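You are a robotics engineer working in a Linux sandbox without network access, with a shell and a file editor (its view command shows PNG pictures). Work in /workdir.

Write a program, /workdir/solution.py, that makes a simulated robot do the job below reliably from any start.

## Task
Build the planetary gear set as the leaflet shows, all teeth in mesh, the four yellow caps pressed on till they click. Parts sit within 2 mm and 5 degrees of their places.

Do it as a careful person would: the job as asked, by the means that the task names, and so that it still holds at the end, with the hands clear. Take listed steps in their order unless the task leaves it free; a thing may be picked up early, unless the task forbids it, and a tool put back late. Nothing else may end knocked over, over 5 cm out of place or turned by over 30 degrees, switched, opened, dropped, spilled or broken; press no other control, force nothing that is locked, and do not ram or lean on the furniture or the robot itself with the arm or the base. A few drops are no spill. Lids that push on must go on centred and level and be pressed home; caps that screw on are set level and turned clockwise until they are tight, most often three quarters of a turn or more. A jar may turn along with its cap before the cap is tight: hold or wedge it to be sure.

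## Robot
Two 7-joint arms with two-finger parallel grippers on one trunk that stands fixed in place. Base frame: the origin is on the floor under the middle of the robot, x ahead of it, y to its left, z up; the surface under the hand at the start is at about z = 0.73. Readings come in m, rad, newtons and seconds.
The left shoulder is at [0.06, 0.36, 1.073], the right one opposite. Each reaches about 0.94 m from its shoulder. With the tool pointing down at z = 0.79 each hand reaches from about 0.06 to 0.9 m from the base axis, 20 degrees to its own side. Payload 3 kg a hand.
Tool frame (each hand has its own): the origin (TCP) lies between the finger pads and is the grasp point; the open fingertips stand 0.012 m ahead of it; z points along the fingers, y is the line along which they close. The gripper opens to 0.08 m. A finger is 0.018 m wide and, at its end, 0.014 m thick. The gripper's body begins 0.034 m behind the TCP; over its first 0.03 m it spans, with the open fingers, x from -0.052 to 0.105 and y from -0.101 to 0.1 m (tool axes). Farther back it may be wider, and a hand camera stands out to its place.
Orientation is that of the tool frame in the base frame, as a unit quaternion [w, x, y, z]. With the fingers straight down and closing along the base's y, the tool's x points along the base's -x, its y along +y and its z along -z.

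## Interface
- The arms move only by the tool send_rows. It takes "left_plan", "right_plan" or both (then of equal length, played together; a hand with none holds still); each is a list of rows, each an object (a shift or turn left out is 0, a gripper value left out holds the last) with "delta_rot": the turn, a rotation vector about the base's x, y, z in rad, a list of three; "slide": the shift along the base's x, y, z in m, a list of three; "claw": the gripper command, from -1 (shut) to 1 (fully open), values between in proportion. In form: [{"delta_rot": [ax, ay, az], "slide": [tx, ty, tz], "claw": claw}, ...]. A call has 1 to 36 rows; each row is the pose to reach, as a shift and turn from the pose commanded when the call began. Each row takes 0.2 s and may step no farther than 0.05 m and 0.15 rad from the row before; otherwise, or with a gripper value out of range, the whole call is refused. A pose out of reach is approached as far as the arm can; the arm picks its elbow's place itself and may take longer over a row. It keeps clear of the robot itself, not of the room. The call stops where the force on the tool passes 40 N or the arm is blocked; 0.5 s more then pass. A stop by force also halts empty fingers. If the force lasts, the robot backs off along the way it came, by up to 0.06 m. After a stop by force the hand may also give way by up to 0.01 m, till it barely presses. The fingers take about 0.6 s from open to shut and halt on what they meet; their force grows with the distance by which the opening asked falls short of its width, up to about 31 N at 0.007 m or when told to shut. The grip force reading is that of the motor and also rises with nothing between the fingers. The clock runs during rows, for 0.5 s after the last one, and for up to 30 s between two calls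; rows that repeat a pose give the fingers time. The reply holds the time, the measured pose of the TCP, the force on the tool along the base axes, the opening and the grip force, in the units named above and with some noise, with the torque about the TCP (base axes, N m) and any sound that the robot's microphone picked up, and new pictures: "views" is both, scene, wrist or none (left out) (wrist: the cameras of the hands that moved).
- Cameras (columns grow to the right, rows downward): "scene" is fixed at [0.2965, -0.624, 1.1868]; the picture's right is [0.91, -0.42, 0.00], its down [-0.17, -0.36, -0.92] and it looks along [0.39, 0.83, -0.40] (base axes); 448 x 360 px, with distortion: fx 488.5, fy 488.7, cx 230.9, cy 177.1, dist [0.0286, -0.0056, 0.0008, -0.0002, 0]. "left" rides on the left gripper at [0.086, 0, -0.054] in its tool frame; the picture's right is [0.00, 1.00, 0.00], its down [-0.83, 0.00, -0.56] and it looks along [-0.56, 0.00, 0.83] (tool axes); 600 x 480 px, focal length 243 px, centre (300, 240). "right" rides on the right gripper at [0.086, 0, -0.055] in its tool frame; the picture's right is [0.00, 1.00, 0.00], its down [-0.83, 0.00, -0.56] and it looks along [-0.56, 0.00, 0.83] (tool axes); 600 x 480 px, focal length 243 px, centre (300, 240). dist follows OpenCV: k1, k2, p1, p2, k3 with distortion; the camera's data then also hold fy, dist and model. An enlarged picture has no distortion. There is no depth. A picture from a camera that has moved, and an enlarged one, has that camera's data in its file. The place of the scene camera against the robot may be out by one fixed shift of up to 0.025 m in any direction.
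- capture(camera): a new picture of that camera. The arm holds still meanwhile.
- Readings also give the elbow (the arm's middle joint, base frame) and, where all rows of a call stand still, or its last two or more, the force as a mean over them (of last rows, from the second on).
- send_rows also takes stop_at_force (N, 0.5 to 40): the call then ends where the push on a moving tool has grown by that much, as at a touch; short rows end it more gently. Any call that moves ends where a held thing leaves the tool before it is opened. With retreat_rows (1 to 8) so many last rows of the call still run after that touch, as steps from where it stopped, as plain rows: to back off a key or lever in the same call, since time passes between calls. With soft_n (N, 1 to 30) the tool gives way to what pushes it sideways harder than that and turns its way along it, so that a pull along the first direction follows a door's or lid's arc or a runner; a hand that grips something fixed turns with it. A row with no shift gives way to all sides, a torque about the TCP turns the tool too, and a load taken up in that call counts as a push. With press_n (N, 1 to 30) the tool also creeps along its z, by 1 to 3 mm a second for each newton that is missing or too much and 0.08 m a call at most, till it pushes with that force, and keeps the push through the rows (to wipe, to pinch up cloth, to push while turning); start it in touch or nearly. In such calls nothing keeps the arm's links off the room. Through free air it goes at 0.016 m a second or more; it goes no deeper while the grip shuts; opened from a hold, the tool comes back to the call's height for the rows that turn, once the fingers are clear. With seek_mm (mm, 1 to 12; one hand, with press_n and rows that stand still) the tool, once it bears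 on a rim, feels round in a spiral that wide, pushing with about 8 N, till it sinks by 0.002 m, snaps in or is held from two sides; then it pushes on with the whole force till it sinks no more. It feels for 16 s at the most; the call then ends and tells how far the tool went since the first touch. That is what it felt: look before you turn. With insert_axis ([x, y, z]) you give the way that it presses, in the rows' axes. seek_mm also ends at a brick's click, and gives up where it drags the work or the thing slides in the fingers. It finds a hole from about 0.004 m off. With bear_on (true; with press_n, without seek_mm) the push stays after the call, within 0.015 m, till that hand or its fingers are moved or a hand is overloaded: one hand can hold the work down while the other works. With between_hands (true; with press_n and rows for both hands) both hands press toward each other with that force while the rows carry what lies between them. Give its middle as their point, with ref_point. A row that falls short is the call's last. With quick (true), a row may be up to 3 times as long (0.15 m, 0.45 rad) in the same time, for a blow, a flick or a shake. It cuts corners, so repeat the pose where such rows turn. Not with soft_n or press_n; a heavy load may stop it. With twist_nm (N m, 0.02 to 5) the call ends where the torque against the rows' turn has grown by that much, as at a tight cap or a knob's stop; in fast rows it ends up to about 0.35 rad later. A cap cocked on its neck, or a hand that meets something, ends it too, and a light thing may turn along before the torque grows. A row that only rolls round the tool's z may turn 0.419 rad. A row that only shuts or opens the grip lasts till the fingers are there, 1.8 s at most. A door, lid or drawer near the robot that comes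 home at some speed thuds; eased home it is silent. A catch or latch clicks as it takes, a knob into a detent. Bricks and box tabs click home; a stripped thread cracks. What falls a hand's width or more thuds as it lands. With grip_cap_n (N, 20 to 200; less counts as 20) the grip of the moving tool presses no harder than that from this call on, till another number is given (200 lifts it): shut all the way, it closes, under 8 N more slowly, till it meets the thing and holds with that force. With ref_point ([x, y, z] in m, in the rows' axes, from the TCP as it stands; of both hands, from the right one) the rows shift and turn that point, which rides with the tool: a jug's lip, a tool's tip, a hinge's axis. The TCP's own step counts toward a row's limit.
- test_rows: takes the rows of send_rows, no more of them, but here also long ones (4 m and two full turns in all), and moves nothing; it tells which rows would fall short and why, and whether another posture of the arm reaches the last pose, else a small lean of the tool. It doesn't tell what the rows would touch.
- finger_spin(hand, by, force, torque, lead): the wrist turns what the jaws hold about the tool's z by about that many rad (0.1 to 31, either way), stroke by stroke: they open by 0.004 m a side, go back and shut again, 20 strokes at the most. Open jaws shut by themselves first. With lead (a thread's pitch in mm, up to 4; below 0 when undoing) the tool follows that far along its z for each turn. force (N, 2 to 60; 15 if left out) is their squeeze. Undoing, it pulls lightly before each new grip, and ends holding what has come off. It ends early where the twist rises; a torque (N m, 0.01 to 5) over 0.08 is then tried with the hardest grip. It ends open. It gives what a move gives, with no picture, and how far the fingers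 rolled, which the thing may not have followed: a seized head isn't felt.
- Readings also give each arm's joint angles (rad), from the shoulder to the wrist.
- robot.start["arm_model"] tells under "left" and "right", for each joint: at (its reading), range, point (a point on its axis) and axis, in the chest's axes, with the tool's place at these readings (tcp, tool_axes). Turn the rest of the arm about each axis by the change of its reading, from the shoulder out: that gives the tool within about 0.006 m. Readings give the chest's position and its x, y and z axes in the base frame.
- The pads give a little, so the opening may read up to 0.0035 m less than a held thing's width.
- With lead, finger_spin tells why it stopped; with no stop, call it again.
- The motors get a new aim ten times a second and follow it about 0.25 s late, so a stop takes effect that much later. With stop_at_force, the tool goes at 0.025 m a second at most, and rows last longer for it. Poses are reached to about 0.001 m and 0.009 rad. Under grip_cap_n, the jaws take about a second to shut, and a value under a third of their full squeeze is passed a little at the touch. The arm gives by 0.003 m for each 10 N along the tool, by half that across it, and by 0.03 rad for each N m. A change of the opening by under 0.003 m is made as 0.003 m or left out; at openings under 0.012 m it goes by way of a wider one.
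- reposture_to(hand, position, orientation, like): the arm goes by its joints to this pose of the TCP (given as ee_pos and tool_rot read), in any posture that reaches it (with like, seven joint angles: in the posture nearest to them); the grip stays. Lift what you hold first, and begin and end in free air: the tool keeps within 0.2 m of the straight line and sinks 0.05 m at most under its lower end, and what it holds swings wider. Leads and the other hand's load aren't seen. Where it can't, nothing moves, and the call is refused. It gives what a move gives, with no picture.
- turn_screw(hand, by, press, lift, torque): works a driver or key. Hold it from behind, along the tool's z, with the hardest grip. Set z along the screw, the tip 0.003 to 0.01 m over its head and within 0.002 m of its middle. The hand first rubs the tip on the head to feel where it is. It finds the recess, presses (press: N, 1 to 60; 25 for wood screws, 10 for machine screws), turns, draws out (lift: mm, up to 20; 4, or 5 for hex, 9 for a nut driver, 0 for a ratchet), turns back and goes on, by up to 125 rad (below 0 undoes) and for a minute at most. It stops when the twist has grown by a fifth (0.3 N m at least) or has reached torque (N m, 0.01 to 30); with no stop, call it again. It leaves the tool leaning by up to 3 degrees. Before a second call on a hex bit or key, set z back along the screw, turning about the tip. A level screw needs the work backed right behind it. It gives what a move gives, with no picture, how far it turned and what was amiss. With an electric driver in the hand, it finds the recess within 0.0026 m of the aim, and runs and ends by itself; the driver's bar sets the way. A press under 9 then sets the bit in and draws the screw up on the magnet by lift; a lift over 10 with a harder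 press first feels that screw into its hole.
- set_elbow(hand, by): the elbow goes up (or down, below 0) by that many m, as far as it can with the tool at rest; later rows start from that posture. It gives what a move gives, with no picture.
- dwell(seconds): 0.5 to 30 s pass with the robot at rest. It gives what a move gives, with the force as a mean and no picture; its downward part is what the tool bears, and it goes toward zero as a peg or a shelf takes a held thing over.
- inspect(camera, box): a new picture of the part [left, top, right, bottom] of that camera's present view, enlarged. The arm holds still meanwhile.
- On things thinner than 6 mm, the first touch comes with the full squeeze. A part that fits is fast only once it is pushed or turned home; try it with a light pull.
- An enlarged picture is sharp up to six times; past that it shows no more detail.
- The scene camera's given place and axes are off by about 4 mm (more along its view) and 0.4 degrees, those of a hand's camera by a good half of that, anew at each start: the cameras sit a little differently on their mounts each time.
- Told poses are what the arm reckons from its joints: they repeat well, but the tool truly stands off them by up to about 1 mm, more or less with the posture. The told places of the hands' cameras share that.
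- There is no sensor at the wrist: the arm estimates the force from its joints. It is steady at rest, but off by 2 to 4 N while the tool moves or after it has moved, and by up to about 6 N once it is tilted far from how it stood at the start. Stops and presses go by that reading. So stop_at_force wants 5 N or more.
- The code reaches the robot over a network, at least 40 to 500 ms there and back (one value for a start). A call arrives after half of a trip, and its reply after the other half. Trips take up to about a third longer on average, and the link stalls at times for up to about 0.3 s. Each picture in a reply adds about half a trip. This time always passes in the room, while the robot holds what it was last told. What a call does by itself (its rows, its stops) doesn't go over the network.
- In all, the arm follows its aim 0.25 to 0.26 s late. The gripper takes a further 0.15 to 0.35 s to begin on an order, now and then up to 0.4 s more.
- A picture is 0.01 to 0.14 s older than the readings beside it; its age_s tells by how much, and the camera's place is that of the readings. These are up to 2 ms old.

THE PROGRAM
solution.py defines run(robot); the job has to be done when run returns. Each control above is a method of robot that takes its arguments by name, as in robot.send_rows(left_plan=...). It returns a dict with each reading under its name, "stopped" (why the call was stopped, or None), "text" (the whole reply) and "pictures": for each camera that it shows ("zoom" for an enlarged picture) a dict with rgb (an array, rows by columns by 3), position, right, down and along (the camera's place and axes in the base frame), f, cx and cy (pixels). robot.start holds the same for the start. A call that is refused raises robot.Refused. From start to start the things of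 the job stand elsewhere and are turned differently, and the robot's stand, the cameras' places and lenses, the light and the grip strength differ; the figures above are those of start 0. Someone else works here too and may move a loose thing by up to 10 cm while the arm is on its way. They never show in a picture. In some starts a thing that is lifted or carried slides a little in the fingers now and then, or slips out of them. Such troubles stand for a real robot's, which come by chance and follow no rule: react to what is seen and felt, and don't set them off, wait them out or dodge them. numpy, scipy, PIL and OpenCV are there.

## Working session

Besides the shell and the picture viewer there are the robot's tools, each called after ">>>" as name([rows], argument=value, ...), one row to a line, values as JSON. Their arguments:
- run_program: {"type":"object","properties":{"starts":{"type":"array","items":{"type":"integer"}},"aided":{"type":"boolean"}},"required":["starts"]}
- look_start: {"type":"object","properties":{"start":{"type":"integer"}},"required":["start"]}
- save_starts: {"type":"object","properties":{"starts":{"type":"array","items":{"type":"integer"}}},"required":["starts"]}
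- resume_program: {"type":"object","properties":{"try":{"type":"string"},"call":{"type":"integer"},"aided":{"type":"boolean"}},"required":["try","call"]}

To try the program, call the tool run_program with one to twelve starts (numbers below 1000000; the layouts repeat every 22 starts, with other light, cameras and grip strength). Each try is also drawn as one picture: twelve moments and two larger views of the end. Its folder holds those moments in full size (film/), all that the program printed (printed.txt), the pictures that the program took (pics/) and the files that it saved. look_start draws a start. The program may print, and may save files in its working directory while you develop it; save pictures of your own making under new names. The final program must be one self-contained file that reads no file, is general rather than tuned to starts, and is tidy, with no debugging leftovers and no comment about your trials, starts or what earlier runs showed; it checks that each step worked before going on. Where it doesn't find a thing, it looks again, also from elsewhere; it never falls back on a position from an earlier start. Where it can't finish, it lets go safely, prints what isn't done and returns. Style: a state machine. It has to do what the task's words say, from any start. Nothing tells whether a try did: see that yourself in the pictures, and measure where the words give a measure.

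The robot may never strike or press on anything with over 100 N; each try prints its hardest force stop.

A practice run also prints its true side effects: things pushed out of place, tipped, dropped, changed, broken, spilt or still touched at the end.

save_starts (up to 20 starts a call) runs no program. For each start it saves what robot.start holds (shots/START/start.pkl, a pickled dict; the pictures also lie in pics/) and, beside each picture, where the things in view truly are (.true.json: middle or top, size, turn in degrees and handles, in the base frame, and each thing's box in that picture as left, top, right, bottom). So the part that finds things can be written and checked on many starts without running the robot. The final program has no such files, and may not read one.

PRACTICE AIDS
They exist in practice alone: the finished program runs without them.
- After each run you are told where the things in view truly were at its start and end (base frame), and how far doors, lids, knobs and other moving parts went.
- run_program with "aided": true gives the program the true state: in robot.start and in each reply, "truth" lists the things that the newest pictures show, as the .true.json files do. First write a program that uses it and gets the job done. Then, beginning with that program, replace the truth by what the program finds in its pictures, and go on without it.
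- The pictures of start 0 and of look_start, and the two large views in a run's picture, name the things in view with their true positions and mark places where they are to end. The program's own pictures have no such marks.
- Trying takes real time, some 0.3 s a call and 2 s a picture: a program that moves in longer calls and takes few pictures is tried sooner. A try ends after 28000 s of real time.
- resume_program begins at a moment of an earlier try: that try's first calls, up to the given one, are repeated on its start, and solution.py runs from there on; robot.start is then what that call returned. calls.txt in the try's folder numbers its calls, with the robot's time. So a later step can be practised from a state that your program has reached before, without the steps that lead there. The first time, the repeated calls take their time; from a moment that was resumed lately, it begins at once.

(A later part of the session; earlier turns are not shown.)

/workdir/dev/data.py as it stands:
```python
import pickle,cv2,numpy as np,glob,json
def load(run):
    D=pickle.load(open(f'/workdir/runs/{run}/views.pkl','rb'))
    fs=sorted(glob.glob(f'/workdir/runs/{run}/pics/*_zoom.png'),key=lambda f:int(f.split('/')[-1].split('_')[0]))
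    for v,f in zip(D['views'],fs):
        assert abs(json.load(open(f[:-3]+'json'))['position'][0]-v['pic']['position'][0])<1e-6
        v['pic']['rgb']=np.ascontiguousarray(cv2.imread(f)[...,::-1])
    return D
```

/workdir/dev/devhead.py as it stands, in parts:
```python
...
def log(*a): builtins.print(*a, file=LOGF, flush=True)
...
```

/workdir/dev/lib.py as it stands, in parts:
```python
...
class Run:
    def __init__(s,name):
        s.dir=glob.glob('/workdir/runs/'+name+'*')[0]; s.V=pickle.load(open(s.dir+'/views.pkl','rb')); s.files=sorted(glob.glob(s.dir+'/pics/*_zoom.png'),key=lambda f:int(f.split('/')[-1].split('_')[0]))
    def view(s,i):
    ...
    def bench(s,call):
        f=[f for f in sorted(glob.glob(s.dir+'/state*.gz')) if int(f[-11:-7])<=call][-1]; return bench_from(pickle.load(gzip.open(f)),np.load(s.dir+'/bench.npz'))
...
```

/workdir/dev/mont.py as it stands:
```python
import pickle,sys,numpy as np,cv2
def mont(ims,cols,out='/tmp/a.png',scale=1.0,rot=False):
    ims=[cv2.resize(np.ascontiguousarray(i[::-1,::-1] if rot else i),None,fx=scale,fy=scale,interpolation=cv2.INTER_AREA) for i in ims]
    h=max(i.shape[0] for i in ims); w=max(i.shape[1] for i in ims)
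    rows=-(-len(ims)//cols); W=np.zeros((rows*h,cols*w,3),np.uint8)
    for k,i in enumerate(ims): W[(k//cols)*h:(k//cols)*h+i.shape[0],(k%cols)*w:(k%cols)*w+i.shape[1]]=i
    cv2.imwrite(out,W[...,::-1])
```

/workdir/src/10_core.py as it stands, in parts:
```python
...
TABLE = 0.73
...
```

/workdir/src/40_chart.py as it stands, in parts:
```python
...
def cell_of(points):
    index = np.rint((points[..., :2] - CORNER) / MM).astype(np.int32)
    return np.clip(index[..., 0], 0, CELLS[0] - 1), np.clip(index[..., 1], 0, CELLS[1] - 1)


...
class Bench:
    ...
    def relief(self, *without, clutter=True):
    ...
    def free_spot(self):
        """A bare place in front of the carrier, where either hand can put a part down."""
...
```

>>> run_program(starts=[0,4,5,6,7,1,10,13])

```text
start 0: the program ran to its end; ended at 938 s after 642 calls; force stops 0; side effects: none; picture: runs/011_start0/film.png
truly, at the start (base frame, m): planet carrier middle [0.707, 0.18, 0.77], turned -84.0 degrees; thrust ring middle [0.636, 0.339, 0.749], turned -87.0 degrees; sun gear middle [0.605, 0.587, 0.75], turned 36.0 degrees; ring gear middle [0.786, 0.506, 0.754], turned 96.0 degrees; carrier plate middle [0.792, 0.345, 0.746], turned 98.0 degrees; pilot bearing middle [0.577, 0.516, 0.744], turned 129.0 degrees; flanged bush middle [0.821, 0.04, 0.748], turned 78.0 degrees; planet gear middle [0.627, 0.059, 0.746], turned -87.0 degrees; flanged bush middle [0.672, -0.07, 0.748], turned 6.0 degrees; planet gear middle [0.827, -0.017, 0.746], turned 111.0 degrees; flanged bush middle [0.576, -0.116, 0.739], turned -18.0 degrees; planet gear middle [0.811, -0.12, 0.746], turned -20.0 degrees; flanged bush middle [0.74, -0.219, 0.739], turned 175.0 degrees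; planet gear middle [0.76, 0.07, 0.744], turned -171.0 degrees; retaining cap middle [0.752, -0.022, 0.745], turned 95.0 degrees; retaining cap middle [0.763, -0.149, 0.745], turned -30.0 degrees
truly, at the end (base frame, m): planet carrier middle [0.707, 0.18, 0.77], turned -84.0 degrees; thrust ring middle [0.707, 0.18, 0.764], turned -121.0 degrees; sun gear middle [0.707, 0.18, 0.781], turned -83.0 degrees; ring gear middle [0.706, 0.18, 0.777], turned 55.0 degrees; carrier plate middle [0.707, 0.18, 0.788], turned 97.0 degrees; pilot bearing middle [0.707, 0.18, 0.802], turned 75.0 degrees; flanged bush middle [0.71, 0.15, 0.771], turned 37.0 degrees; planet gear middle [0.703, 0.21, 0.773], turned 160.0 degrees; flanged bush middle [0.737, 0.183, 0.771], turned 30.0 degrees; planet gear middle [0.71, 0.15, 0.773], turned 159.0 degrees; flanged bush middle [0.703, 0.21, 0.771], turned -59.0 degrees; planet gear middle [0.737, 0.184, 0.773], turned 45.0 degrees; flanged bush middle [0.677, 0.176, 0.771], turned 122.0 degrees; planet gear middle [0.677, 0.176, 0.773], turned 121.0 degrees; retaining cap middle [0.737, 0.183, 0.792], turned 124.0 degrees; retaining cap middle [0.677, 0.177, 0.792], turned 33.0 degrees
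Trouble: stopped in row 13 (left hand): the held thing left the tool; the commanded pose is now the measured one
The gear set is built.

start 4: the program ran to its end; ended at 947 s after 695 calls; force stops 0; side effects: none; picture: runs/011_start4/film.png
truly, at the start (base frame, m): planet carrier middle [0.725, 0.079, 0.77], turned -11.0 degrees; thrust ring middle [0.64, 0.24, 0.749], turned -90.0 degrees; sun gear middle [0.84, 0.262, 0.751], turned 104.0 degrees; ring gear middle [0.605, 0.411, 0.754], turned -34.0 degrees; carrier plate middle [0.74, 0.473, 0.746], turned -7.0 degrees; pilot bearing middle [0.834, 0.341, 0.743], turned 176.0 degrees; flanged bush middle [0.575, -0.262, 0.739], turned 78.0 degrees; planet gear middle [0.636, -0.313, 0.743], turned 99.0 degrees; flanged bush middle [0.605, -0.025, 0.743], turned -11.0 degrees; planet gear middle [0.618, -0.14, 0.746], turned -122.0 degrees; flanged bush middle [0.604, -0.09, 0.748], turned -148.0 degrees; planet gear middle [0.843, -0.206, 0.745], turned -34.0 degrees; flanged bush middle [0.694, -0.063, 0.748], turned -18.0 degrees; planet gear middle [0.644, -0.239, 0.746], turned 70.0 degrees; retaining cap middle [0.872, -0.156, 0.738], turned -150.0 degrees; retaining cap middle [0.833, -0.3, 0.745], turned -163.0 degrees
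truly, at the end (base frame, m): planet carrier middle [0.725, 0.079, 0.77], turned -11.0 degrees; thrust ring middle [0.725, 0.079, 0.764], turned -138.0 degrees; sun gear middle [0.725, 0.079, 0.781], turned 39.0 degrees; ring gear middle [0.725, 0.079, 0.777], turned -102.0 degrees; carrier plate middle [0.725, 0.079, 0.788], turned -101.0 degrees; pilot bearing middle [0.725, 0.079, 0.802], turned 117.0 degrees; planet gear middle [0.719, 0.05, 0.773], turned 88.0 degrees; flanged bush middle [0.696, 0.085, 0.771], turned 60.0 degrees; planet gear middle [0.755, 0.073, 0.773], turned -105.0 degrees; flanged bush middle [0.731, 0.109, 0.771], turned 162.0 degrees; planet gear middle [0.696, 0.085, 0.773], turned 49.0 degrees; flanged bush middle [0.754, 0.073, 0.771], turned -11.0 degrees; planet gear middle [0.731, 0.109, 0.773], turned 86.0 degrees; retaining cap middle [0.696, 0.085, 0.792], turned 165.0 degrees; retaining cap middle [0.731, 0.109, 0.792], turned -87.0 degrees; retaining cap middle [0.754, 0.074, 0.792], turned 149.0 degrees
The gear set is built.

start 5: the program ran to its end; ended at 773 s after 618 calls; force stops 0; side effects: none; picture: runs/011_start5/film.png
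truly, at the start (base frame, m): planet carrier middle [0.62, -0.015, 0.77], turned -90.0 degrees; thrust ring middle [0.592, 0.139, 0.749], turned -90.0 degrees; sun gear middle [0.544, 0.329, 0.754], turned 75.0 degrees; ring gear middle [0.701, 0.35, 0.754], turned -74.0 degrees; carrier plate middle [0.758, 0.093, 0.744], turned -8.0 degrees; pilot bearing middle [0.529, 0.131, 0.74], turned -99.0 degrees; flanged bush middle [0.791, -0.361, 0.743], turned -86.0 degrees; planet gear middle [0.677, -0.136, 0.746], turned -104.0 degrees; flanged bush middle [0.77, -0.268, 0.748], turned 19.0 degrees; planet gear middle [0.534, -0.323, 0.744], turned 150.0 degrees; flanged bush middle [0.609, -0.112, 0.738], turned 21.0 degrees; planet gear middle [0.652, -0.351, 0.746], turned 2.0 degrees; flanged bush middle [0.692, -0.295, 0.748], turned 167.0 degrees; planet gear middle [0.664, -0.403, 0.746], turned 136.0 degrees; retaining cap middle [0.777, -0.196, 0.745], turned 25.0 degrees; retaining cap middle [0.583, -0.334, 0.745], turned -150.0 degrees
truly, at the end (base frame, m): planet carrier middle [0.62, -0.015, 0.77], turned -90.0 degrees; thrust ring middle [0.62, -0.015, 0.764], turned -112.0 degrees; sun gear middle [0.62, -0.015, 0.781], turned 27.0 degrees; ring gear middle [0.621, -0.015, 0.777], turned -116.0 degrees; carrier plate middle [0.62, -0.015, 0.788], turned -90.0 degrees; pilot bearing middle [0.62, -0.015, 0.802], turned -143.0 degrees; planet gear middle [0.62, 0.015, 0.773], turned -82.0 degrees; flanged bush middle [0.62, -0.045, 0.771], turned 86.0 degrees; planet gear middle [0.59, -0.015, 0.773], turned 161.0 degrees; flanged bush middle [0.59, -0.015, 0.771], turned -106.0 degrees; planet gear middle [0.65, -0.015, 0.773], turned 35.0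 degrees; planet gear middle [0.62, -0.045, 0.773], turned -132.0 degrees; retaining cap middle [0.62, 0.015, 0.792], turned 98.0 degrees; retaining cap middle [0.65, -0.015, 0.792], turned -145.0 degrees; retaining cap middle [0.62, -0.045, 0.792], turned 28.0 degrees; retaining cap middle [0.59, -0.015, 0.792], turned -120.0 degrees
Trouble: the fingers did not close on the planet gear as planned
Trouble: the fingers did not close on the planet gear as planned
Trouble: the fingers did not close on the planet gear as planned
Trouble: the fingers did not close on the planet gear as planned
The gear set is built.

start 6: the program ran to its end; ended at 946 s after 633 calls; force stops 0; side effects: none; picture: runs/011_start6/film.png
truly, at the start (base frame, m): planet carrier middle [0.72, 0.135, 0.77], turned -90.0 degrees; thrust ring middle [0.69, 0.29, 0.749], turned -90.0 degrees; sun gear middle [0.895, 0.462, 0.75], turned -37.0 degrees; ring gear middle [0.792, 0.333, 0.754], turned -12.0 degrees; carrier plate middle [0.646, 0.36, 0.746], turned 177.0 degrees; pilot bearing middle [0.695, 0.54, 0.739], turned -48.0 degrees; flanged bush middle [0.771, -0.078, 0.748], turned 180.0 degrees; planet gear middle [0.646, -0.268, 0.742], turned 85.0 degrees; flanged bush middle [0.746, -0.023, 0.748], turned 129.0 degrees; planet gear middle [0.826, 0.027, 0.742], turned -93.0 degrees; flanged bush middle [0.703, -0.254, 0.748], turned -178.0 degrees; planet gear middle [0.886, -0.094, 0.744], turned -164.0 degrees; flanged bush middle [0.832, -0.266, 0.743], turned -94.0 degrees; planet gear middle [0.627, -0.195, 0.742], turned -157.0 degrees; retaining cap middle [0.662, -0.129, 0.745], turned -23.0 degrees; retaining cap middle [0.695, -0.077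, 0.745], turned -34.0 degrees
truly, at the end (base frame, m): planet carrier middle [0.72, 0.135, 0.77], turned -90.0 degrees; thrust ring middle [0.72, 0.135, 0.764], turned -85.0 degrees; sun gear middle [0.72, 0.135, 0.781], turned -69.0 degrees; ring gear middle [0.719, 0.135, 0.777], turned -49.0 degrees; carrier plate middle [0.72, 0.135, 0.788], turned 90.0 degrees; pilot bearing middle [0.72, 0.135, 0.802], turned 172.0 degrees; flanged bush middle [0.75, 0.135, 0.771], turned -171.0 degrees; planet gear middle [0.75, 0.135, 0.773], turned 64.0 degrees; flanged bush middle [0.72, 0.165, 0.771], turned 97.0 degrees; planet gear middle [0.72, 0.105, 0.773], turned 178.0 degrees; flanged bush middle [0.72, 0.105, 0.771], turned -125.0 degrees; planet gear middle [0.69, 0.136, 0.773], turned -114.0 degrees; flanged bush middle [0.69, 0.136, 0.771], turned -4.0 degrees; planet gear middle [0.72, 0.165, 0.773], turned 132.0 degrees; retaining cap middle [0.72, 0.105, 0.792], turned -66.0 degrees; retaining cap middle [0.75, 0.135, 0.792], turned 6.0 degrees
The gear set is built.

start 7: the program ran to its end; ended at 755 s after 461 calls; force stops 0; side effects: none; picture: runs/011_start7/film.png
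truly, at the start (base frame, m): planet carrier middle [0.681, 0.068, 0.77], turned 12.0 degrees; thrust ring middle [0.591, 0.238, 0.749], turned -91.0 degrees; sun gear middle [0.527, 0.235, 0.75], turned -8.0 degrees; ring gear middle [0.743, 0.408, 0.754], turned -20.0 degrees; carrier plate middle [0.719, 0.243, 0.746], turned 142.0 degrees; pilot bearing middle [0.639, 0.444, 0.744], turned -77.0 degrees; flanged bush middle [0.779, -0.102, 0.748], turned 117.0 degrees; planet gear middle [0.786, -0.215, 0.744], turned 137.0 degrees; flanged bush middle [0.581, -0.101, 0.748], turned 14.0 degrees; planet gear middle [0.546, -0.026, 0.743], turned -144.0 degrees; flanged bush middle [0.627, -0.076, 0.748], turned 61.0 degrees; planet gear middle [0.633, -0.138, 0.746], turned -118.0 degrees; flanged bush middle [0.698, -0.318, 0.739], turned -94.0 degrees; planet gear middle [0.614, -0.254, 0.746], turned -144.0 degrees; retaining cap middle [0.716, -0.007, 0.736], turned 148.0 degrees; retaining cap middle [0.531, -0.313, 0.737], turned 159.0 degrees
truly, at the end (base frame, m): planet carrier middle [0.681, 0.068, 0.77], turned 12.0 degrees; thrust ring middle [0.681, 0.068, 0.764], turned -108.0 degrees; sun gear middle [0.681, 0.068, 0.781], turned -34.0 degrees; ring gear middle [0.656, 0.058, 0.786], turned -66.0 degrees; carrier plate middle [0.719, 0.243, 0.746], turned 142.0 degrees; pilot bearing middle [0.639, 0.444, 0.744], turned -77.0 degrees; flanged bush middle [0.675, 0.097, 0.771], turned 179.0 degrees; planet gear middle [0.652, 0.063, 0.773], turned 152.0 degrees; flanged bush middle [0.687, 0.039, 0.771], turned 78.0 degrees; planet gear middle [0.675, 0.098, 0.773], turned -116.0 degrees; flanged bush middle [0.71, 0.074, 0.771], turned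 96.0 degrees; planet gear middle [0.687, 0.039, 0.773], turned -35.0 degrees; flanged bush middle [0.652, 0.062, 0.771], turned -154.0 degrees; planet gear middle [0.71, 0.075, 0.773], turned -130.0 degrees; retaining cap middle [0.716, -0.007, 0.736], turned 148.0 degrees; retaining cap middle [0.531, -0.313, 0.737], turned 159.0 degrees
Trouble: stopped in row 5 (left hand): the held thing left the tool; the commanded pose is now the measured one
Not finished: a ring gear is missing. Not in place: 1 x ring gear, 1 x carrier plate, 4 x cap, 1 x pilot beari

start 1: the program ran to its end; ended at 313 s after 194 calls; force stops 0; side effects: none; picture: runs/011_start1/film.png
truly, at the start (base frame, m): planet carrier middle [0.67, 0.085, 0.77], turned -90.0 degrees; thrust ring middle [0.641, 0.242, 0.749], turned -89.0 degrees; sun gear middle [0.715, 0.192, 0.75], turned 103.0 degrees; ring gear middle [0.81, 0.422, 0.754], turned 1.0 degrees; carrier plate middle [0.804, 0.292, 0.746], turned -100.0 degrees; pilot bearing middle [0.583, 0.393, 0.742], turned -57.0 degrees; flanged bush middle [0.822, -0.269, 0.748], turned 14.0 degrees; planet gear middle [0.579, -0.098, 0.742], turned 127.0 degrees; flanged bush middle [0.792, -0.057, 0.748], turned 2.0 degrees; planet gear middle [0.576, -0.251, 0.742], turned -105.0 degrees; flanged bush middle [0.758, -0.226, 0.748], turned -166.0 degrees; planet gear middle [0.591, -0.028, 0.743], turned 83.0 degrees; flanged bush middle [0.827, -0.155, 0.748], turned 27.0 degrees; planet gear middle [0.723, -0.299, 0.746], turned -104.0 degrees; retaining cap middle [0.605, -0.338, 0.736], turned -59.0 degrees; retaining cap middle [0.757, -0.077, 0.745], turned -36.0 degrees
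truly, at the end (base frame, m): planet carrier middle [0.67, 0.085, 0.77], turned -90.0 degrees; thrust ring middle [0.449, 0.044, 0.732], turned -123.0 degrees; sun gear middle [0.715, 0.192, 0.75], turned 103.0 degrees; ring gear middle [0.81, 0.422, 0.754], turned 1.0 degrees; carrier plate middle [0.804, 0.292, 0.746], turned -100.0 degrees; pilot bearing middle [0.583, 0.393, 0.742], turned -57.0 degrees; flanged bush middle [0.822, -0.269, 0.748], turned 14.0 degrees; planet gear middle [0.579, -0.098, 0.742], turned 127.0 degrees; flanged bush middle [0.792, -0.057, 0.748], turned 2.0 degrees; planet gear middle [0.576, -0.251, 0.742], turned -105.0 degrees; flanged bush middle [0.758, -0.226, 0.748], turned -166.0 degrees; planet gear middle [0.591, -0.028, 0.743], turned 83.0 degrees; flanged bush middle [0.827, -0.155, 0.748], turned 27.0 degrees; planet gear middle [0.723, -0.299, 0.746], turned -104.0 degrees; retaining cap middle [0.605, -0.338, 0.736], turned -59.0 degrees; retaining cap middle [0.757, -0.077, 0.745], turned -36.0 degrees
Not finished: no hand can take the thrust ring. Not in place: 1 x thrust ring, 1 x sun gear, 4 x bush, 4 x pla

start 10: the program ran to its end; ended at 620 s after 427 calls; force stops 0; side effects: none; picture: runs/011_start10/film.png
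truly, at the start (base frame, m): planet carrier middle [0.668, 0.038, 0.77], turned 86.0 degrees; thrust ring middle [0.581, 0.202, 0.749], turned -88.0 degrees; sun gear middle [0.648, 0.246, 0.754], turned 18.0 degrees; ring gear middle [0.756, 0.36, 0.754], turned 14.0 degrees; carrier plate middle [0.536, 0.375, 0.746], turned -57.0 degrees; pilot bearing middle [0.527, 0.212, 0.742], turned -61.0 degrees; flanged bush middle [0.768, -0.249, 0.748], turned -88.0 degrees; planet gear middle [0.604, -0.15, 0.746], turned -130.0 degrees; flanged bush middle [0.757, -0.381, 0.738], turned -7.0 degrees; planet gear middle [0.589, -0.251, 0.746], turned -161.0 degrees; flanged bush middle [0.664, -0.274, 0.748], turned -114.0 degrees; planet gear middle [0.544, -0.134, 0.746], turned 33.0 degrees; flanged bush middle [0.527, -0.373, 0.738], turned -162.0 degrees; planet gear middle [0.656, -0.166, 0.746], turned 100.0 degrees; retaining cap middle [0.716, -0.184, 0.745], turned -75.0 degrees; retaining cap middle [0.739, -0.086, 0.745], turned 176.0 degrees
truly, at the end (base frame, m): planet carrier middle [0.668, 0.038, 0.77], turned 86.0 degrees; thrust ring middle [0.668, 0.038, 0.764], turned -42.0 degrees; sun gear middle [0.668, 0.038, 0.781], turned 64.0 degrees; ring gear middle [0.756, 0.36, 0.754], turned 14.0 degrees; carrier plate middle [0.536, 0.375, 0.746], turned -57.0 degrees; pilot bearing middle [0.527, 0.212, 0.742], turned -61.0 degrees; flanged bush middle [0.768, -0.249, 0.748], turned -88.0 degrees; planet gear middle [0.604, -0.15, 0.746], turned -130.0 degrees; flanged bush middle [0.757, -0.381, 0.738], turned -7.0 degrees; planet gear middle [0.589, -0.251, 0.746], turned -161.0 degrees; flanged bush middle [0.45, 0.021, 0.739], turned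 -74.0 degrees; planet gear middle [0.544, -0.134, 0.746], turned 33.0 degrees; flanged bush middle [0.527, -0.373, 0.738], turned -162.0 degrees; planet gear middle [0.656, -0.166, 0.746], turned 100.0 degrees; retaining cap middle [0.716, -0.184, 0.745], turned -75.0 degrees; retaining cap middle [0.739, -0.086, 0.745], turned 176.0 degrees
Not finished: the bush could not be put in its place. Not in place: 4 x bush, 4 x planet gear, 1 x ring gear,

start 13: the program ran to its end; ended at 788 s after 539 calls; force stops 0; side effects: none; picture: runs/011_start13/film.png
truly, at the start (base frame, m): planet carrier middle [0.744, -0.027, 0.77], turned -110.0 degrees; thrust ring middle [0.642, 0.146, 0.749], turned -88.0 degrees; sun gear middle [0.597, 0.204, 0.754], turned -147.0 degrees; ring gear middle [0.58, 0.295, 0.753], turned -180.0 degrees; carrier plate middle [0.789, 0.171, 0.746], turned -1.0 degrees; pilot bearing middle [0.685, 0.108, 0.742], turned 179.0 degrees; flanged bush middle [0.575, -0.165, 0.743], turned -162.0 degrees; planet gear middle [0.819, -0.415, 0.743], turned -53.0 degrees; flanged bush middle [0.81, -0.219, 0.748], turned 19.0 degrees; planet gear middle [0.732, -0.174, 0.746], turned 15.0 degrees; flanged bush middle [0.596, -0.254, 0.748], turned 138.0 degrees; planet gear middle [0.587, -0.374, 0.746], turned -175.0 degrees; flanged bush middle [0.678, -0.294, 0.748], turned 148.0 degrees; planet gear middle [0.727, -0.398, 0.746], turned -12.0 degrees; retaining cap middle [0.77, -0.443, 0.736], turned -58.0 degrees; retaining cap middle [0.795, -0.277, 0.745], turned 86.0 degrees
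truly, at the end (base frame, m): planet carrier middle [0.744, -0.027, 0.77], turned -110.0 degrees; thrust ring middle [0.744, -0.027, 0.764], turned -154.0 degrees; sun gear middle [0.744, -0.027, 0.781], turned 162.0 degrees; ring gear middle [0.743, -0.026, 0.777], turned 111.0 degrees; carrier plate middle [0.744, -0.027, 0.788], turned -20.0 degrees; pilot bearing middle [0.744, -0.027, 0.802], turned -114.0 degrees; flanged bush middle [0.716, -0.017, 0.771], turned 178.0 degrees; planet gear middle [0.716, -0.017, 0.773], turned -35.0 degrees; flanged bush middle [0.772, -0.037, 0.771], turned 9.0 degrees; planet gear middle [0.772, -0.037, 0.773], turned -84.0 degrees; flanged bush middle [0.734, -0.055, 0.771], turned 178.0 degrees; planet gear middle [0.734, -0.055, 0.773], turned -126.0 degrees; flanged bush middle [0.754, 0.001, 0.771], turned -157.0 degrees; planet gear middle [0.754, 0.001, 0.773], turned 59.0 degrees; retaining cap middle [0.716, -0.017, 0.792], turned 66.0 degrees; retaining cap middle [0.734, -0.055, 0.792], turned 147.0 degrees
The gear set is built.
```

```bash
cd /workdir && cat > dev/lg.sh <<'E'
#!/bin/bash
# usage: lg.sh run pattern after [width]
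grep -m1 -A$3 -e "$2" /workdir/runs/$1/log.txt | sed -e 's/ F \[[^]]*\]//' -e 's/ el [-0-9/]* j [-0-9.,]*//' -e 's/  */ /g' | cut -c1-${4:-150}
E
chmod +x dev/lg.sh; dev/lg.sh 011_start1 '== choose' 50 | grep -v '^ #'; echo; grep -n -m3 '== take bush' runs/011_start10/log.txt;  dev/lg.sh 011_start10 '== take bush' 50 | grep -v '^ #'
```

```text
== choose None None call 173 t 274.2 rt 267
 plan left cost 3.5 direct False tilt 0 pitch 0 held [0. 0. 7.] lean 0 roll 0 twist 0 gap 33.0
== take thrust ring None call 176 t 285.4 rt 278
 v52 thrust ring q 0.66 n 175 at [641. 242.3 749.4] tilt 0.1 pregrasp shift [-0.47 1.39 0.15]
 v53 thrust ring q 0.63 n 167 at [640.9 243.2 769.5] tilt 0.7 held moved [-0.08 0.74 0.34] 0.5
== set_down thrust ring None call 183 t 293.9 rt 286
 v54 thrust ring q 0.67 n 167 at [450.3 45.4 755.5] tilt 14.8 held moved [-0.03 0.01 0.01] 0.1
 park tilt 15 rise 5.0 above 20.2
== locate thrust ring None call 189 t 304.3 rt 299
 examine [449.7 44.71 740.36] [('thrust ring', 0.67, 74)]
 v55 thrust ring q 0.67 n 177 at [449.6 44. 731.7] tilt 9.7 examine hover -2.5
== choose thrust ring None call 192 t 306.3 rt 302
PRINT Not finished: no hand can take the thrust ring. Not in place: 1 x thrust ring, 1 x sun gear, 4 x bush, 4 x planet gear, 1 x ring gear, 1 x carri

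183:== take bush 3 call 193 t 304.3 rt 314
210:== take bush 3 call 217 t 344.4 rt 353
236:== take bush 3 call 240 t 380.2 rt 389
== take bush 3 call 193 t 304.3 rt 314
 v56 bush q 0.68 n 227 at [ 663. -274.6 748.5] tilt 0.1 pregrasp shift [-0.05 0.21 0.01]
 v57 bush q 0.67 n 149 at [ 663.2 -275.4 769. ] tilt 0.4 held moved [ 0.53 -0.15 -0.19] 0.6
== set_down bush 3 call 200 t 312.0 rt 323
 v58 bush q 0.65 n 149 at [449.5 20.7 753.5] tilt 0.6 held moved [-0.07 -0.02 0.04] 0.1
 park tilt 1 rise 0.0 above 14.1
== locate bush 3 call 206 t 322.2 rt 335
 examine [450.33 20.51 739.56] [('bush', 0.59, 72)]
 v59 bush q 0.59 n 212 at [449.4 20.7 739.6] tilt 0.3 examine hover 0.2
 v60 bush q 0.65 n 237 at [449.4 21.1 739.4] tilt 0.4 second look, first q 0.45
== choose bush 3 call 212 t 329.7 rt 341
 elbow raised, now 41
 plan left cost 3.5 direct False tilt 0 pitch 0 held [ 0. 0. 17.6] lean 0 roll 0 twist 0 gap 19.4
== take bush 3 call 217 t 344.4 rt 353
 v61 bush q 0.67 n 224 at [450.8 21.8 739.3] tilt 0.1 pregrasp shift [ 1.44 0.69 -0.09]
 v62 bush q 0.62 n 154 at [450.7 21.7 760. ] tilt 0.5 held moved [-0.37 -0.29 0.01] 0.5
== set_down bush 3 call 224 t 351.8 rt 361
 v63 bush q 0.64 n 154 at [450. 20.3 753.9] tilt 1.3 held moved [ 0.01 0.01 -0.01] 0.1
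 park tilt 1 rise 0.0 above 14.4
== locate bush 3 call 230 t 359.1 rt 370
 examine [449.89 19.86 739.62] [('bush', 0.59, 71)]
 v64 bush q 0.59 n 209 at [450.2 20.4 740.4] tilt 0.2 examine hover 0.6
 v65 bush q 0.76 n 237 at [450.3 20.6 740.1] tilt 0.2 second look, first q 0.51
== choose bush 3 call 236 t 366.9 rt 378
```

```bash
cd /workdir && cat > dev/relief.py <<'E'
from lib import *
ims=[]
for n in sys.argv[1:]:
    R=Run(n); B=R.bench(int(sorted(glob.glob(R.dir+'/state*.gz'))[0][-11:-7])); H=B.relief().heights
    im=cv2.applyColorMap((np.sqrt(np.clip((H-TABLE)/.15,0,1))*255).astype(np.uint8),cv2.COLORMAP_JET)[...,::-1].copy(); cv2.circle(im,tuple(int(c) for c in cell_of(B.free_spot())[::-1]),8,(255,255,255),-1)
    ims.append(im[100:1000,100:1700])
mont(ims,2,scale=.4,rot=True)
E
python3 dev/relief.py 011_start1/ 011_start10 011_start0 011_start4 011_start5 011_start6 011_start7 011_start13 2>&1 | tail -3; sed -i "s#s.dir=glob.glob('/workdir/runs/'+name+'\*')\[0\]#s.dir='/workdir/runs/'+name#" dev/lib.py; python3 dev/relief.py 011_start1 011_start10 011_start0 011_start4 011_start5 011_start6 011_start7 011_start13
```

```text
    s.dir=glob.glob('/workdir/runs/'+name+'*')[0]; s.V=pickle.load(open(s.dir+'/views.pkl','rb')); s.files=sorted(glob.glob(s.dir+'/pics/*_zoom.png'),key=lambda f:int(f.split('/')[-1].split('_')[0]))
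                                                                   ~~~~^^^^^^^^^^^^^^^^^^^^^^^^^
NotADirectoryError: [Errno 20] Not a directory: '/workdir/runs/011_start1/state0192.pkl.gz/views.pkl'
```

View /tmp/a.png

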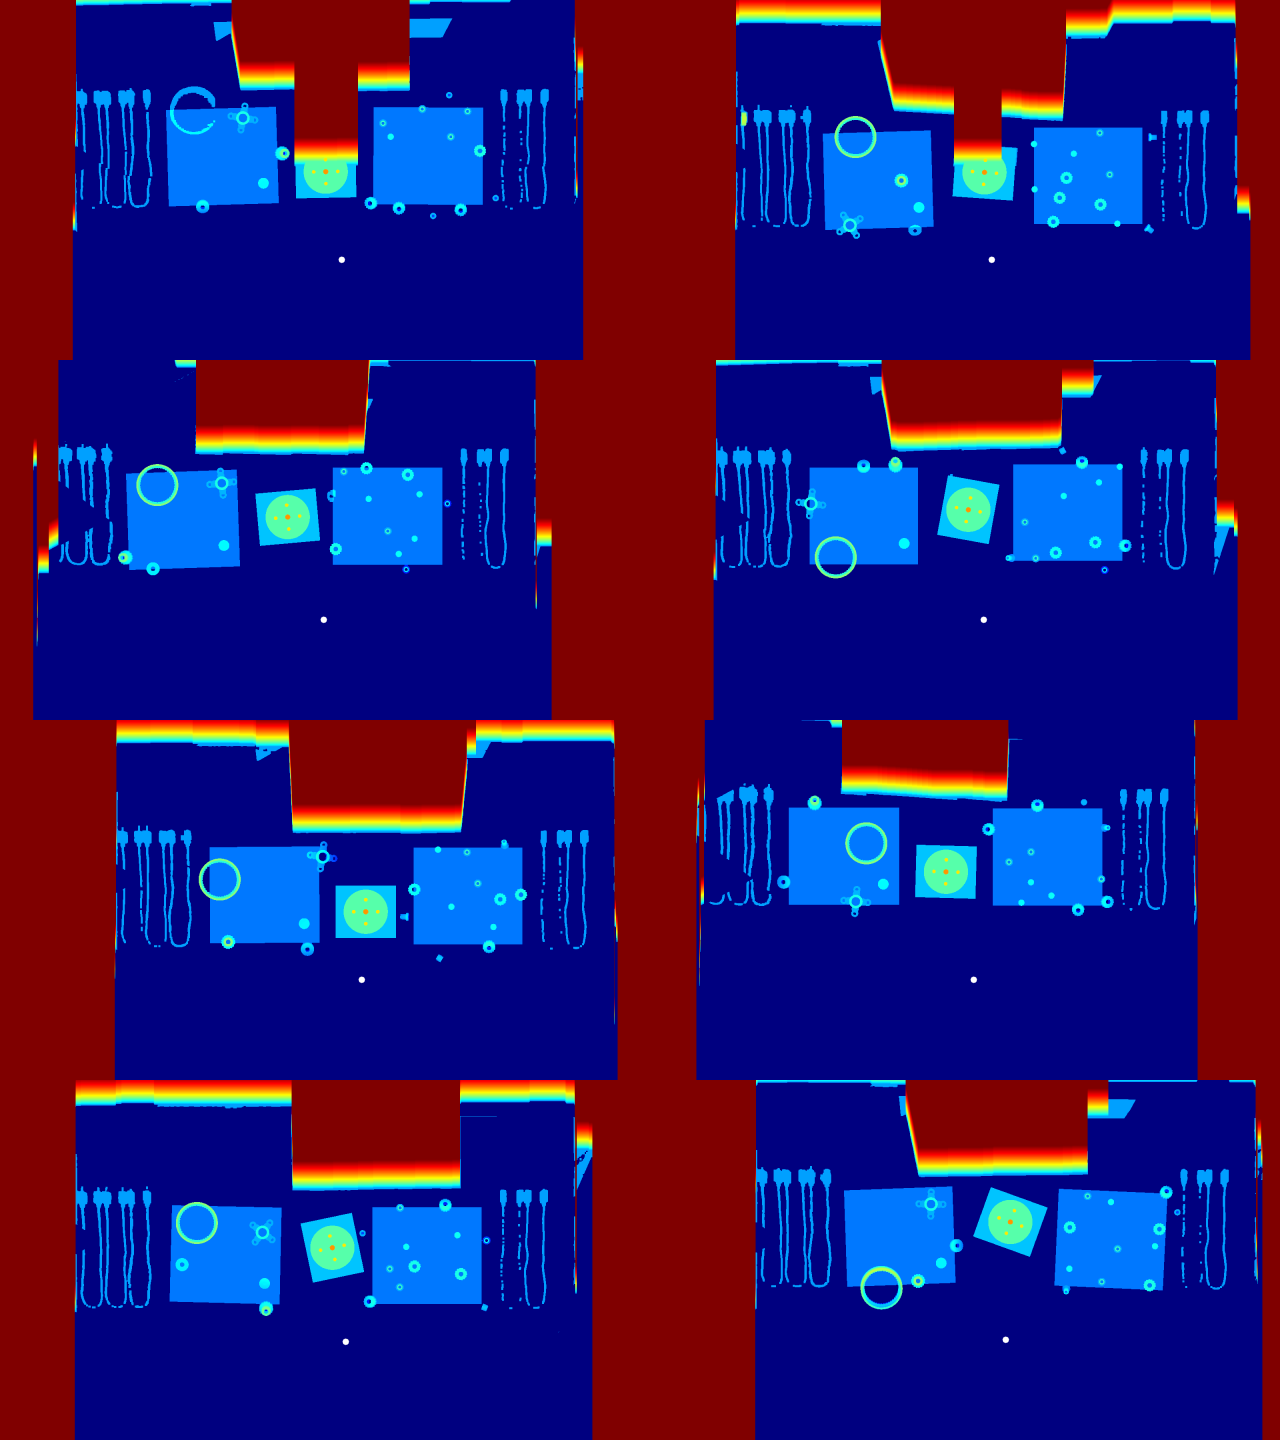

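```bash
cd /workdir && for s in 1 10; do echo "--- $s"; sed -n '1,/^stock/p' runs/011_start$s/log.txt | grep -v '^ #' | grep -v '^   examine' | sed -e 's/  */ /g' | awk '/q 0\.[0-5]|second|stock/' | cut -c1-125 | head -42; done; for s in 0 4 5 6 7 13 1 10; do grep '^stock' runs/011_start$s/log.txt | sed 's/.*missing/missing/'; grep -m1 '== choose' runs/011_start$s/log.txt; done
```

```text
--- 1
 v21 ring gear q 0.41 n 714 at [809.9 419. 750.9] tilt 7.7 examine hover -9.8
 v22 ring gear q 0.55 n 842 at [810.3 421.5 754.2] tilt 0.2 examine hover 0.1
 v23 ring gear q 0.39 n 772 at [810.5 422. 754.1] tilt 0.9 second look, first q 0.46
 v23 ring gear q 0.55 n 772 at [811.2 422.7 753.9] tilt 0.0 examine hover -0.1
 v28 planet gear q 0.46 n 154 at [857.5 690.8 737.2] tilt 84.2 examine hover -8.3
 v29 planet gear q 0.46 n 151 at [857.6 690.2 738.8] tilt 91.2 examine hover -6.5
 v30 planet gear q 0.52 n 236 at [591.4 -27.7 744.1] tilt 24.9 examine hover 2.0
 v31 planet gear q 0.62 n 254 at [591.7 -28. 742.5] tilt 24.5 second look, first q 0.47
 v33 planet gear q 0.48 n 150 at [857.6 650.6 738.7] tilt 83.3 examine hover -6.8
 v34 planet gear q 0.45 n 154 at [858.5 650.9 744.8] tilt 78.8 examine hover -1.0
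 v35 planet gear q 0.08 n 221 at [858.7 651.3 744.9] tilt 81.4 second look, first q 0.33
 v35 planet gear q 0.28 n 158 at [849.5 648.8 748.3] tilt 63.1 examine hover 2.0
 v41 thrust ring q 0.39 n 185 at [643. 241.6 743.3] tilt 18.8 examine hover -1.8
 v46 cap q 0.42 n 94 at [ 849.6 -361.5 744.2] tilt 105.4 examine hover 0.6
 v47 cap q 0.12 n 155 at [ 851.5 -360.6 738.2] tilt 99.7 second look, first q 0.23
 v47 cap q 0.42 n 91 at [ 851.8 -364.8 735.7] tilt 115.6 examine hover -0.6
 v48 cap q 0.09 n 159 at [ 850.6 -362.9 738.5] tilt 109.6 second look, first q 0.29
 v48 cap q 0.45 n 94 at [ 849.9 -361.1 740.7] tilt 111.0 examine hover 0.6
 v49 cap q 0.50 n 95 at [ 861.4 -400.5 751.6] tilt 89.0 examine hover 14.0
 v50 cap q 0.08 n 105 at [ 861.3 -400.5 751.8] tilt 88.9 second look, first q 0.51
 v50 cap q 0.37 n 82 at [ 852.4 -399.1 737.2] tilt 110.6 examine hover -0.6
stock [('carri', [804, 292, 746], 0), ('sun g', [716, 192, 750], 19), ('pilot', [583, 393, 742], 28), ('plane', [722, -300, 7
--- 10
 v21 ring gear q 0.56 n 739 at [756.9 360.6 754.3] tilt 0.7 examine hover -0.1
 v22 ring gear q 0.59 n 837 at [756.9 360.7 754. ] tilt 0.4 second look, first q 0.54
 v25 planet gear q 0.59 n 224 at [ 588.1 -251.8 747.2] tilt 0.5 examine hover 1.1
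 v26 planet gear q 0.64 n 270 at [ 588.2 -251.7 746.7] tilt 0.5 second look, first q 0.55
 v27 pilot bearing q 0.53 n 129 at [802. 640.8 756.9] tilt 84.1 examine hover 10.5
 v28 pilot bearing q 0.30 n 115 at [801.8 640.4 760.7] tilt 84.2 second look, first q 0.47
 v28 pilot bearing q 0.54 n 130 at [802.2 640.6 756.9] tilt 83.5 examine hover 10.5
 v29 pilot bearing q 0.48 n 129 at [801.8 640. 762.2] tilt 83.9 second look, first q 0.45
 v30 planet gear q 0.57 n 223 at [ 654.6 -167.1 747.4] tilt 0.4 examine hover 1.3
 v31 planet gear q 0.59 n 270 at [ 654.9 -166.7 746.1] tilt 0.9 second look, first q 0.46
 v32 planet gear q 0.26 n 255 at [526.4 211.1 739.7] tilt 24.4 examine hover -9.2
 v34 planet gear q 0.56 n 207 at [ 545.1 -133.7 747.3] tilt 0.2 examine hover 1.3
 v35 planet gear q 0.54 n 259 at [ 545. -133.8 745.6] tilt 0.3 second look, first q 0.50
 v40 thrust ring q 0.41 n 181 at [582.6 202.1 744.8] tilt 16.3 examine hover 0.2
 v41 thrust ring q 0.38 n 190 at [581.8 201.9 747.7] tilt 14.8 second look, first q 0.51
stock [('ring ', [757, 361, 754], 0), ('carri', [536, 375, 747], 0), ('sun g', [648, 246, 755], 0), ('plane', [588, -252, 747
missing ['planet gear']
== choose None None call 165 t 256.6 rt 255
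missing []
== choose None None call 189 t 251.5 rt 265
missing []
== choose None None call 148 t 165.1 rt 195
missing []
== choose None None call 127 t 183.7 rt 191
missing []
== choose None None call 145 t 224.9 rt 216
missing []
== choose None None call 164 t 230.0 rt 226
missing ['ring gear']
== choose None None call 173 t 274.2 rt 267
missing []
== choose None None call 153 t 229.4 rt 222
```

```bash
cd /workdir && n=$(grep -n -m1 'did not close' runs/011_start5/log.txt | cut -d: -f1); sed -n "$((n-8)),$((n+80))p" runs/011_start5/log.txt | sed -e 's/ F \[[^]]*\]//' -e 's/ el [-0-9/]* j [-0-9.,]*//' -e 's/  */ /g' | awk '!/^ #/ || /gap (2[0-9]|3[0-4])\./' | grep -v examine\ \\[ | cut -c1-140 | head -50; echo; n=$(grep -n -m1 'Trouble' runs/011_start7/log.txt | cut -d: -f1); sed -n "$((n-7)),$((n+14))p" runs/011_start7/log.txt | sed -e 's/ F \[[^]]*\]//' -e 's/  */ /g' | cut -c1-150
```

```text
 plan right cost 0.4 direct True tilt 30 pitch 0 held [-3. 0. 13.5] lean 30 roll 0 twist -4 gap 38.2
== take planet gear 1 call 384 t 485.6 rt 595
 v108 planet gear q 0.54 n 237 at [ 533. -323.2 743.7] tilt 30.5 pregrasp shift [ 0.18 0.04 -0.36]
PRINT Trouble: the fingers did not close on the planet gear as planned
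== recover planet gear 1 call 389 t 490.2 rt 600
== locate planet gear 1 call 391 t 493.1 rt 602
 v109 planet gear q 0.74 n 235 at [ 533. -323.6 743.8] tilt 29.9 examine hover 1.0
== choose planet gear 1 call 394 t 494.8 rt 605
 plan right cost 0.4 direct True tilt 30 pitch 0 held [-3. 0. 13.5] lean 30 roll 0 twist -4 gap 38.2
== take planet gear 1 call 396 t 499.7 rt 611
 v110 planet gear q 0.54 n 235 at [ 533.2 -323.1 743.9] tilt 30.5 pregrasp shift [0.26 0.44 0.08]
PRINT Trouble: the fingers did not close on the planet gear as planned
== recover planet gear 1 call 401 t 503.7 rt 616
== locate planet gear 1 call 403 t 506.4 rt 618
 v111 planet gear q 0.74 n 236 at [ 532.5 -323.5 744. ] tilt 29.8 examine hover 1.2
== choose planet gear 1 call 406 t 508.3 rt 621
 plan right cost 0.4 direct True tilt 30 pitch 0 held [-3. 0. 13.5] lean 30 roll 0 twist -4 gap 38.2
== take planet gear 1 call 408 t 512.9 rt 627
 v112 planet gear q 0.54 n 237 at [ 533.1 -323.4 744. ] tilt 30.6 pregrasp shift [0.54 0.17 0.02]
PRINT Trouble: the fingers did not close on the planet gear as planned
== recover planet gear 1 call 413 t 517.0 rt 632
== locate planet gear 1 call 415 t 519.9 rt 635
 v113 planet gear q 0.73 n 237 at [ 532.5 -323.4 744. ] tilt 29.8 examine hover 1.2
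== choose planet gear 1 call 418 t 521.7 rt 639
 plan right cost 0.4 direct True tilt 30 pitch 0 held [-3. 0. 13.5] lean 30 roll -0 twist -4 gap 38.2
== take planet gear 1 call 420 t 526.9 rt 645
 v114 planet gear q 0.55 n 236 at [ 532.8 -323.3 743.9] tilt 30.4 pregrasp shift [ 0.33 0.07 -0.15]
PRINT Trouble: the fingers did not close on the planet gear as planned
== recover planet gear 1 call 425 t 531.1 rt 649
== locate planet gear 1 call 427 t 533.8 rt 651
 v115 planet gear q 0.73 n 236 at [ 532.9 -323.4 744. ] tilt 29.9 examine hover 1.1
== choose planet gear 1 call 430 t 535.6 rt 655
 plan right cost 0.4 direct True tilt 30 pitch 0 held [-3. 0. 13.5] lean 30 roll 0 twist -4 gap 38.2
== take planet gear 1 call 432 t 541.7 rt 662
 v116 planet gear q 0.54 n 233 at [ 533.3 -323.1 744.4] tilt 30.6 pregrasp shift [0.34 0.35 0.45]
 #437 r t546 p [ 527.4 -322.9 748.4] e [ 0. 0. -0.1] 0.0 gap 29.8 
 #438 r t548 p [ 526.9 -323.2 768.2] e [-0.5 -0.3 -0.2] 0.0 gap 29.8 
 v117 planet gear q 0.63 n 216 at [ 533.2 -323.6 764.3] tilt 30.5 held moved [-0.72 0.22 -0.54] 0.2
== carry planet gear 1 call 439 t 547.5 rt 670
 elbow raised, now -106
 #442 r t553 p [585.9 -15.2 829.5] e [-0.4 0.6 0.2] 0.5 gap 29.8 
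== line_up planet gear 1 call 442 t 552.7 rt 677
 v118 planet gear q 0.66 n 216 at [588.1 -14.9 822.8] tilt 0.5 held moved [-0.07 0.01 -0.09] 0.2
 v118 carrier q 0.61 n 273 at [618.1 -14.2 770.6] tilt 0.0 carrier moved [-0.54 1.12 0.32] 0.08
 mesh 42 (41)
 off [ 0.08 -0.23 18.19] askew 6.9 phase -46
 #444 r t554 p [586.2 -15.3 811.2] e [ 0.4 -0.4 -0.5] 0.2 gap 29.8 
 v119 planet gear q 0.68 n 215 at [588.5 -15.5 804.3] tilt 0.3 held moved [-0.13 -0.04 0.07] 0.1
 v119 carrier q 0.67 n 249 at [618.3 -14.6 770.4] tilt 0.0 carrier moved [ 0.26 -0.41 -0.22] -0.07

 v100 carrier q 0.59 n 342 at [679.6 68.6 770.2] tilt 0.0 carrier moved [-2.06 -0.46 -0.08] 0.22
 mesh 2 (53)
 off [ 0.05 -2.8 10.53] askew 7.8 phase -0
 #356 l t597 p [648.1 29.7 830. ] e [0.1 1.2 0.6] 0.1 gap 7.0 el -16/206 j 0.7,0.7,-0.1 
 v101 ring gear q 0.31 n 539 at [673.1 65. 808.2] tilt 12.7 held moved [-8.96 -5.79 -4.2 ] 12.6
== set_down ring gear None call 357 t 596.6 rt 642
 #359 l t600 p [555.6 18.7 858.8] e [144.2 17.4 65.7] 6.9 gap 0.0 el -12/224 j 0.7,0.5,-0.1 STOP row 5 (left hand): the held thing left the tool; the 
PRINT Trouble: stopped in row 5 (left hand): the held thing left the tool; the commanded pose is now the measured one
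== recover ring gear None call 359 t 600.0 rt 649
 #360 l t602 p [553. 16. 898.2] e [ 0. 0.3 -0.4] 0.2 gap 0.0 el -9/237 j 0.7,0.4,-0.1 
== locate ring gear None call 360 t 601.8 rt 651
 #362 l t604 p [630.8 31.9 863.2] e [-0. 0.2 -0.4] 0.2 gap 0.0 el -13/227 j 0.6,0.6,-0.1 
 examine [588.28 56.39 744.88] [('ring gear', 0.13, -60), ('ring gear', 0.11, -76)]
 v102 ring gear q 0.13 n 490 at [594.6 25. 737.3] tilt 32.8 examine hover -52.9
== search ring gear None call 363 t 603.9 rt 654
 #365 l t607 p [612.9 42.9 927.6] e [0.1 0.8 0.2] 0.2 gap 0.0 el -11/237 j 0.6,0.5,-0.1 
 #368 l t613 p [815.2 511.9 929.2] e [ 0.8 -1.1 -0.1] 0.3 gap 0.0 el -20/398 j -0.1,0.9,-0.2 
 #371 l t616 p [624.9 497.2 926.9] e [ 0.4 1.5 -0.5] 0.2 gap 0.0 el -29/368 j 0.1,0.4,-0.3 
 #374 l t620 p [624.2 284.2 926.9] e [-0.3 0.5 -0.5] 0.2 gap 0.0 el -15/317 j 0.3,0.3,-0.2 
 #377 l t623 p [814.3 301.8 930.1] e [-0.1 0.8 0.8] 0.2 gap 0.0 el -17/321 j 0.2,0.8,-0.2 
 #380 l t626 p [785.5 106.7 924.8] e [ 1. 0.4 -0.4] 0.2 gap 0.0 el -13/259 j 0.4,0.8,-0.1 
 #383 l t629 p [624.4 72.8 927.9] e [-0.1 1.1 0.5] 0.4 gap 0.0 el -14/245 j 0.6,0.5,-0.1 
```

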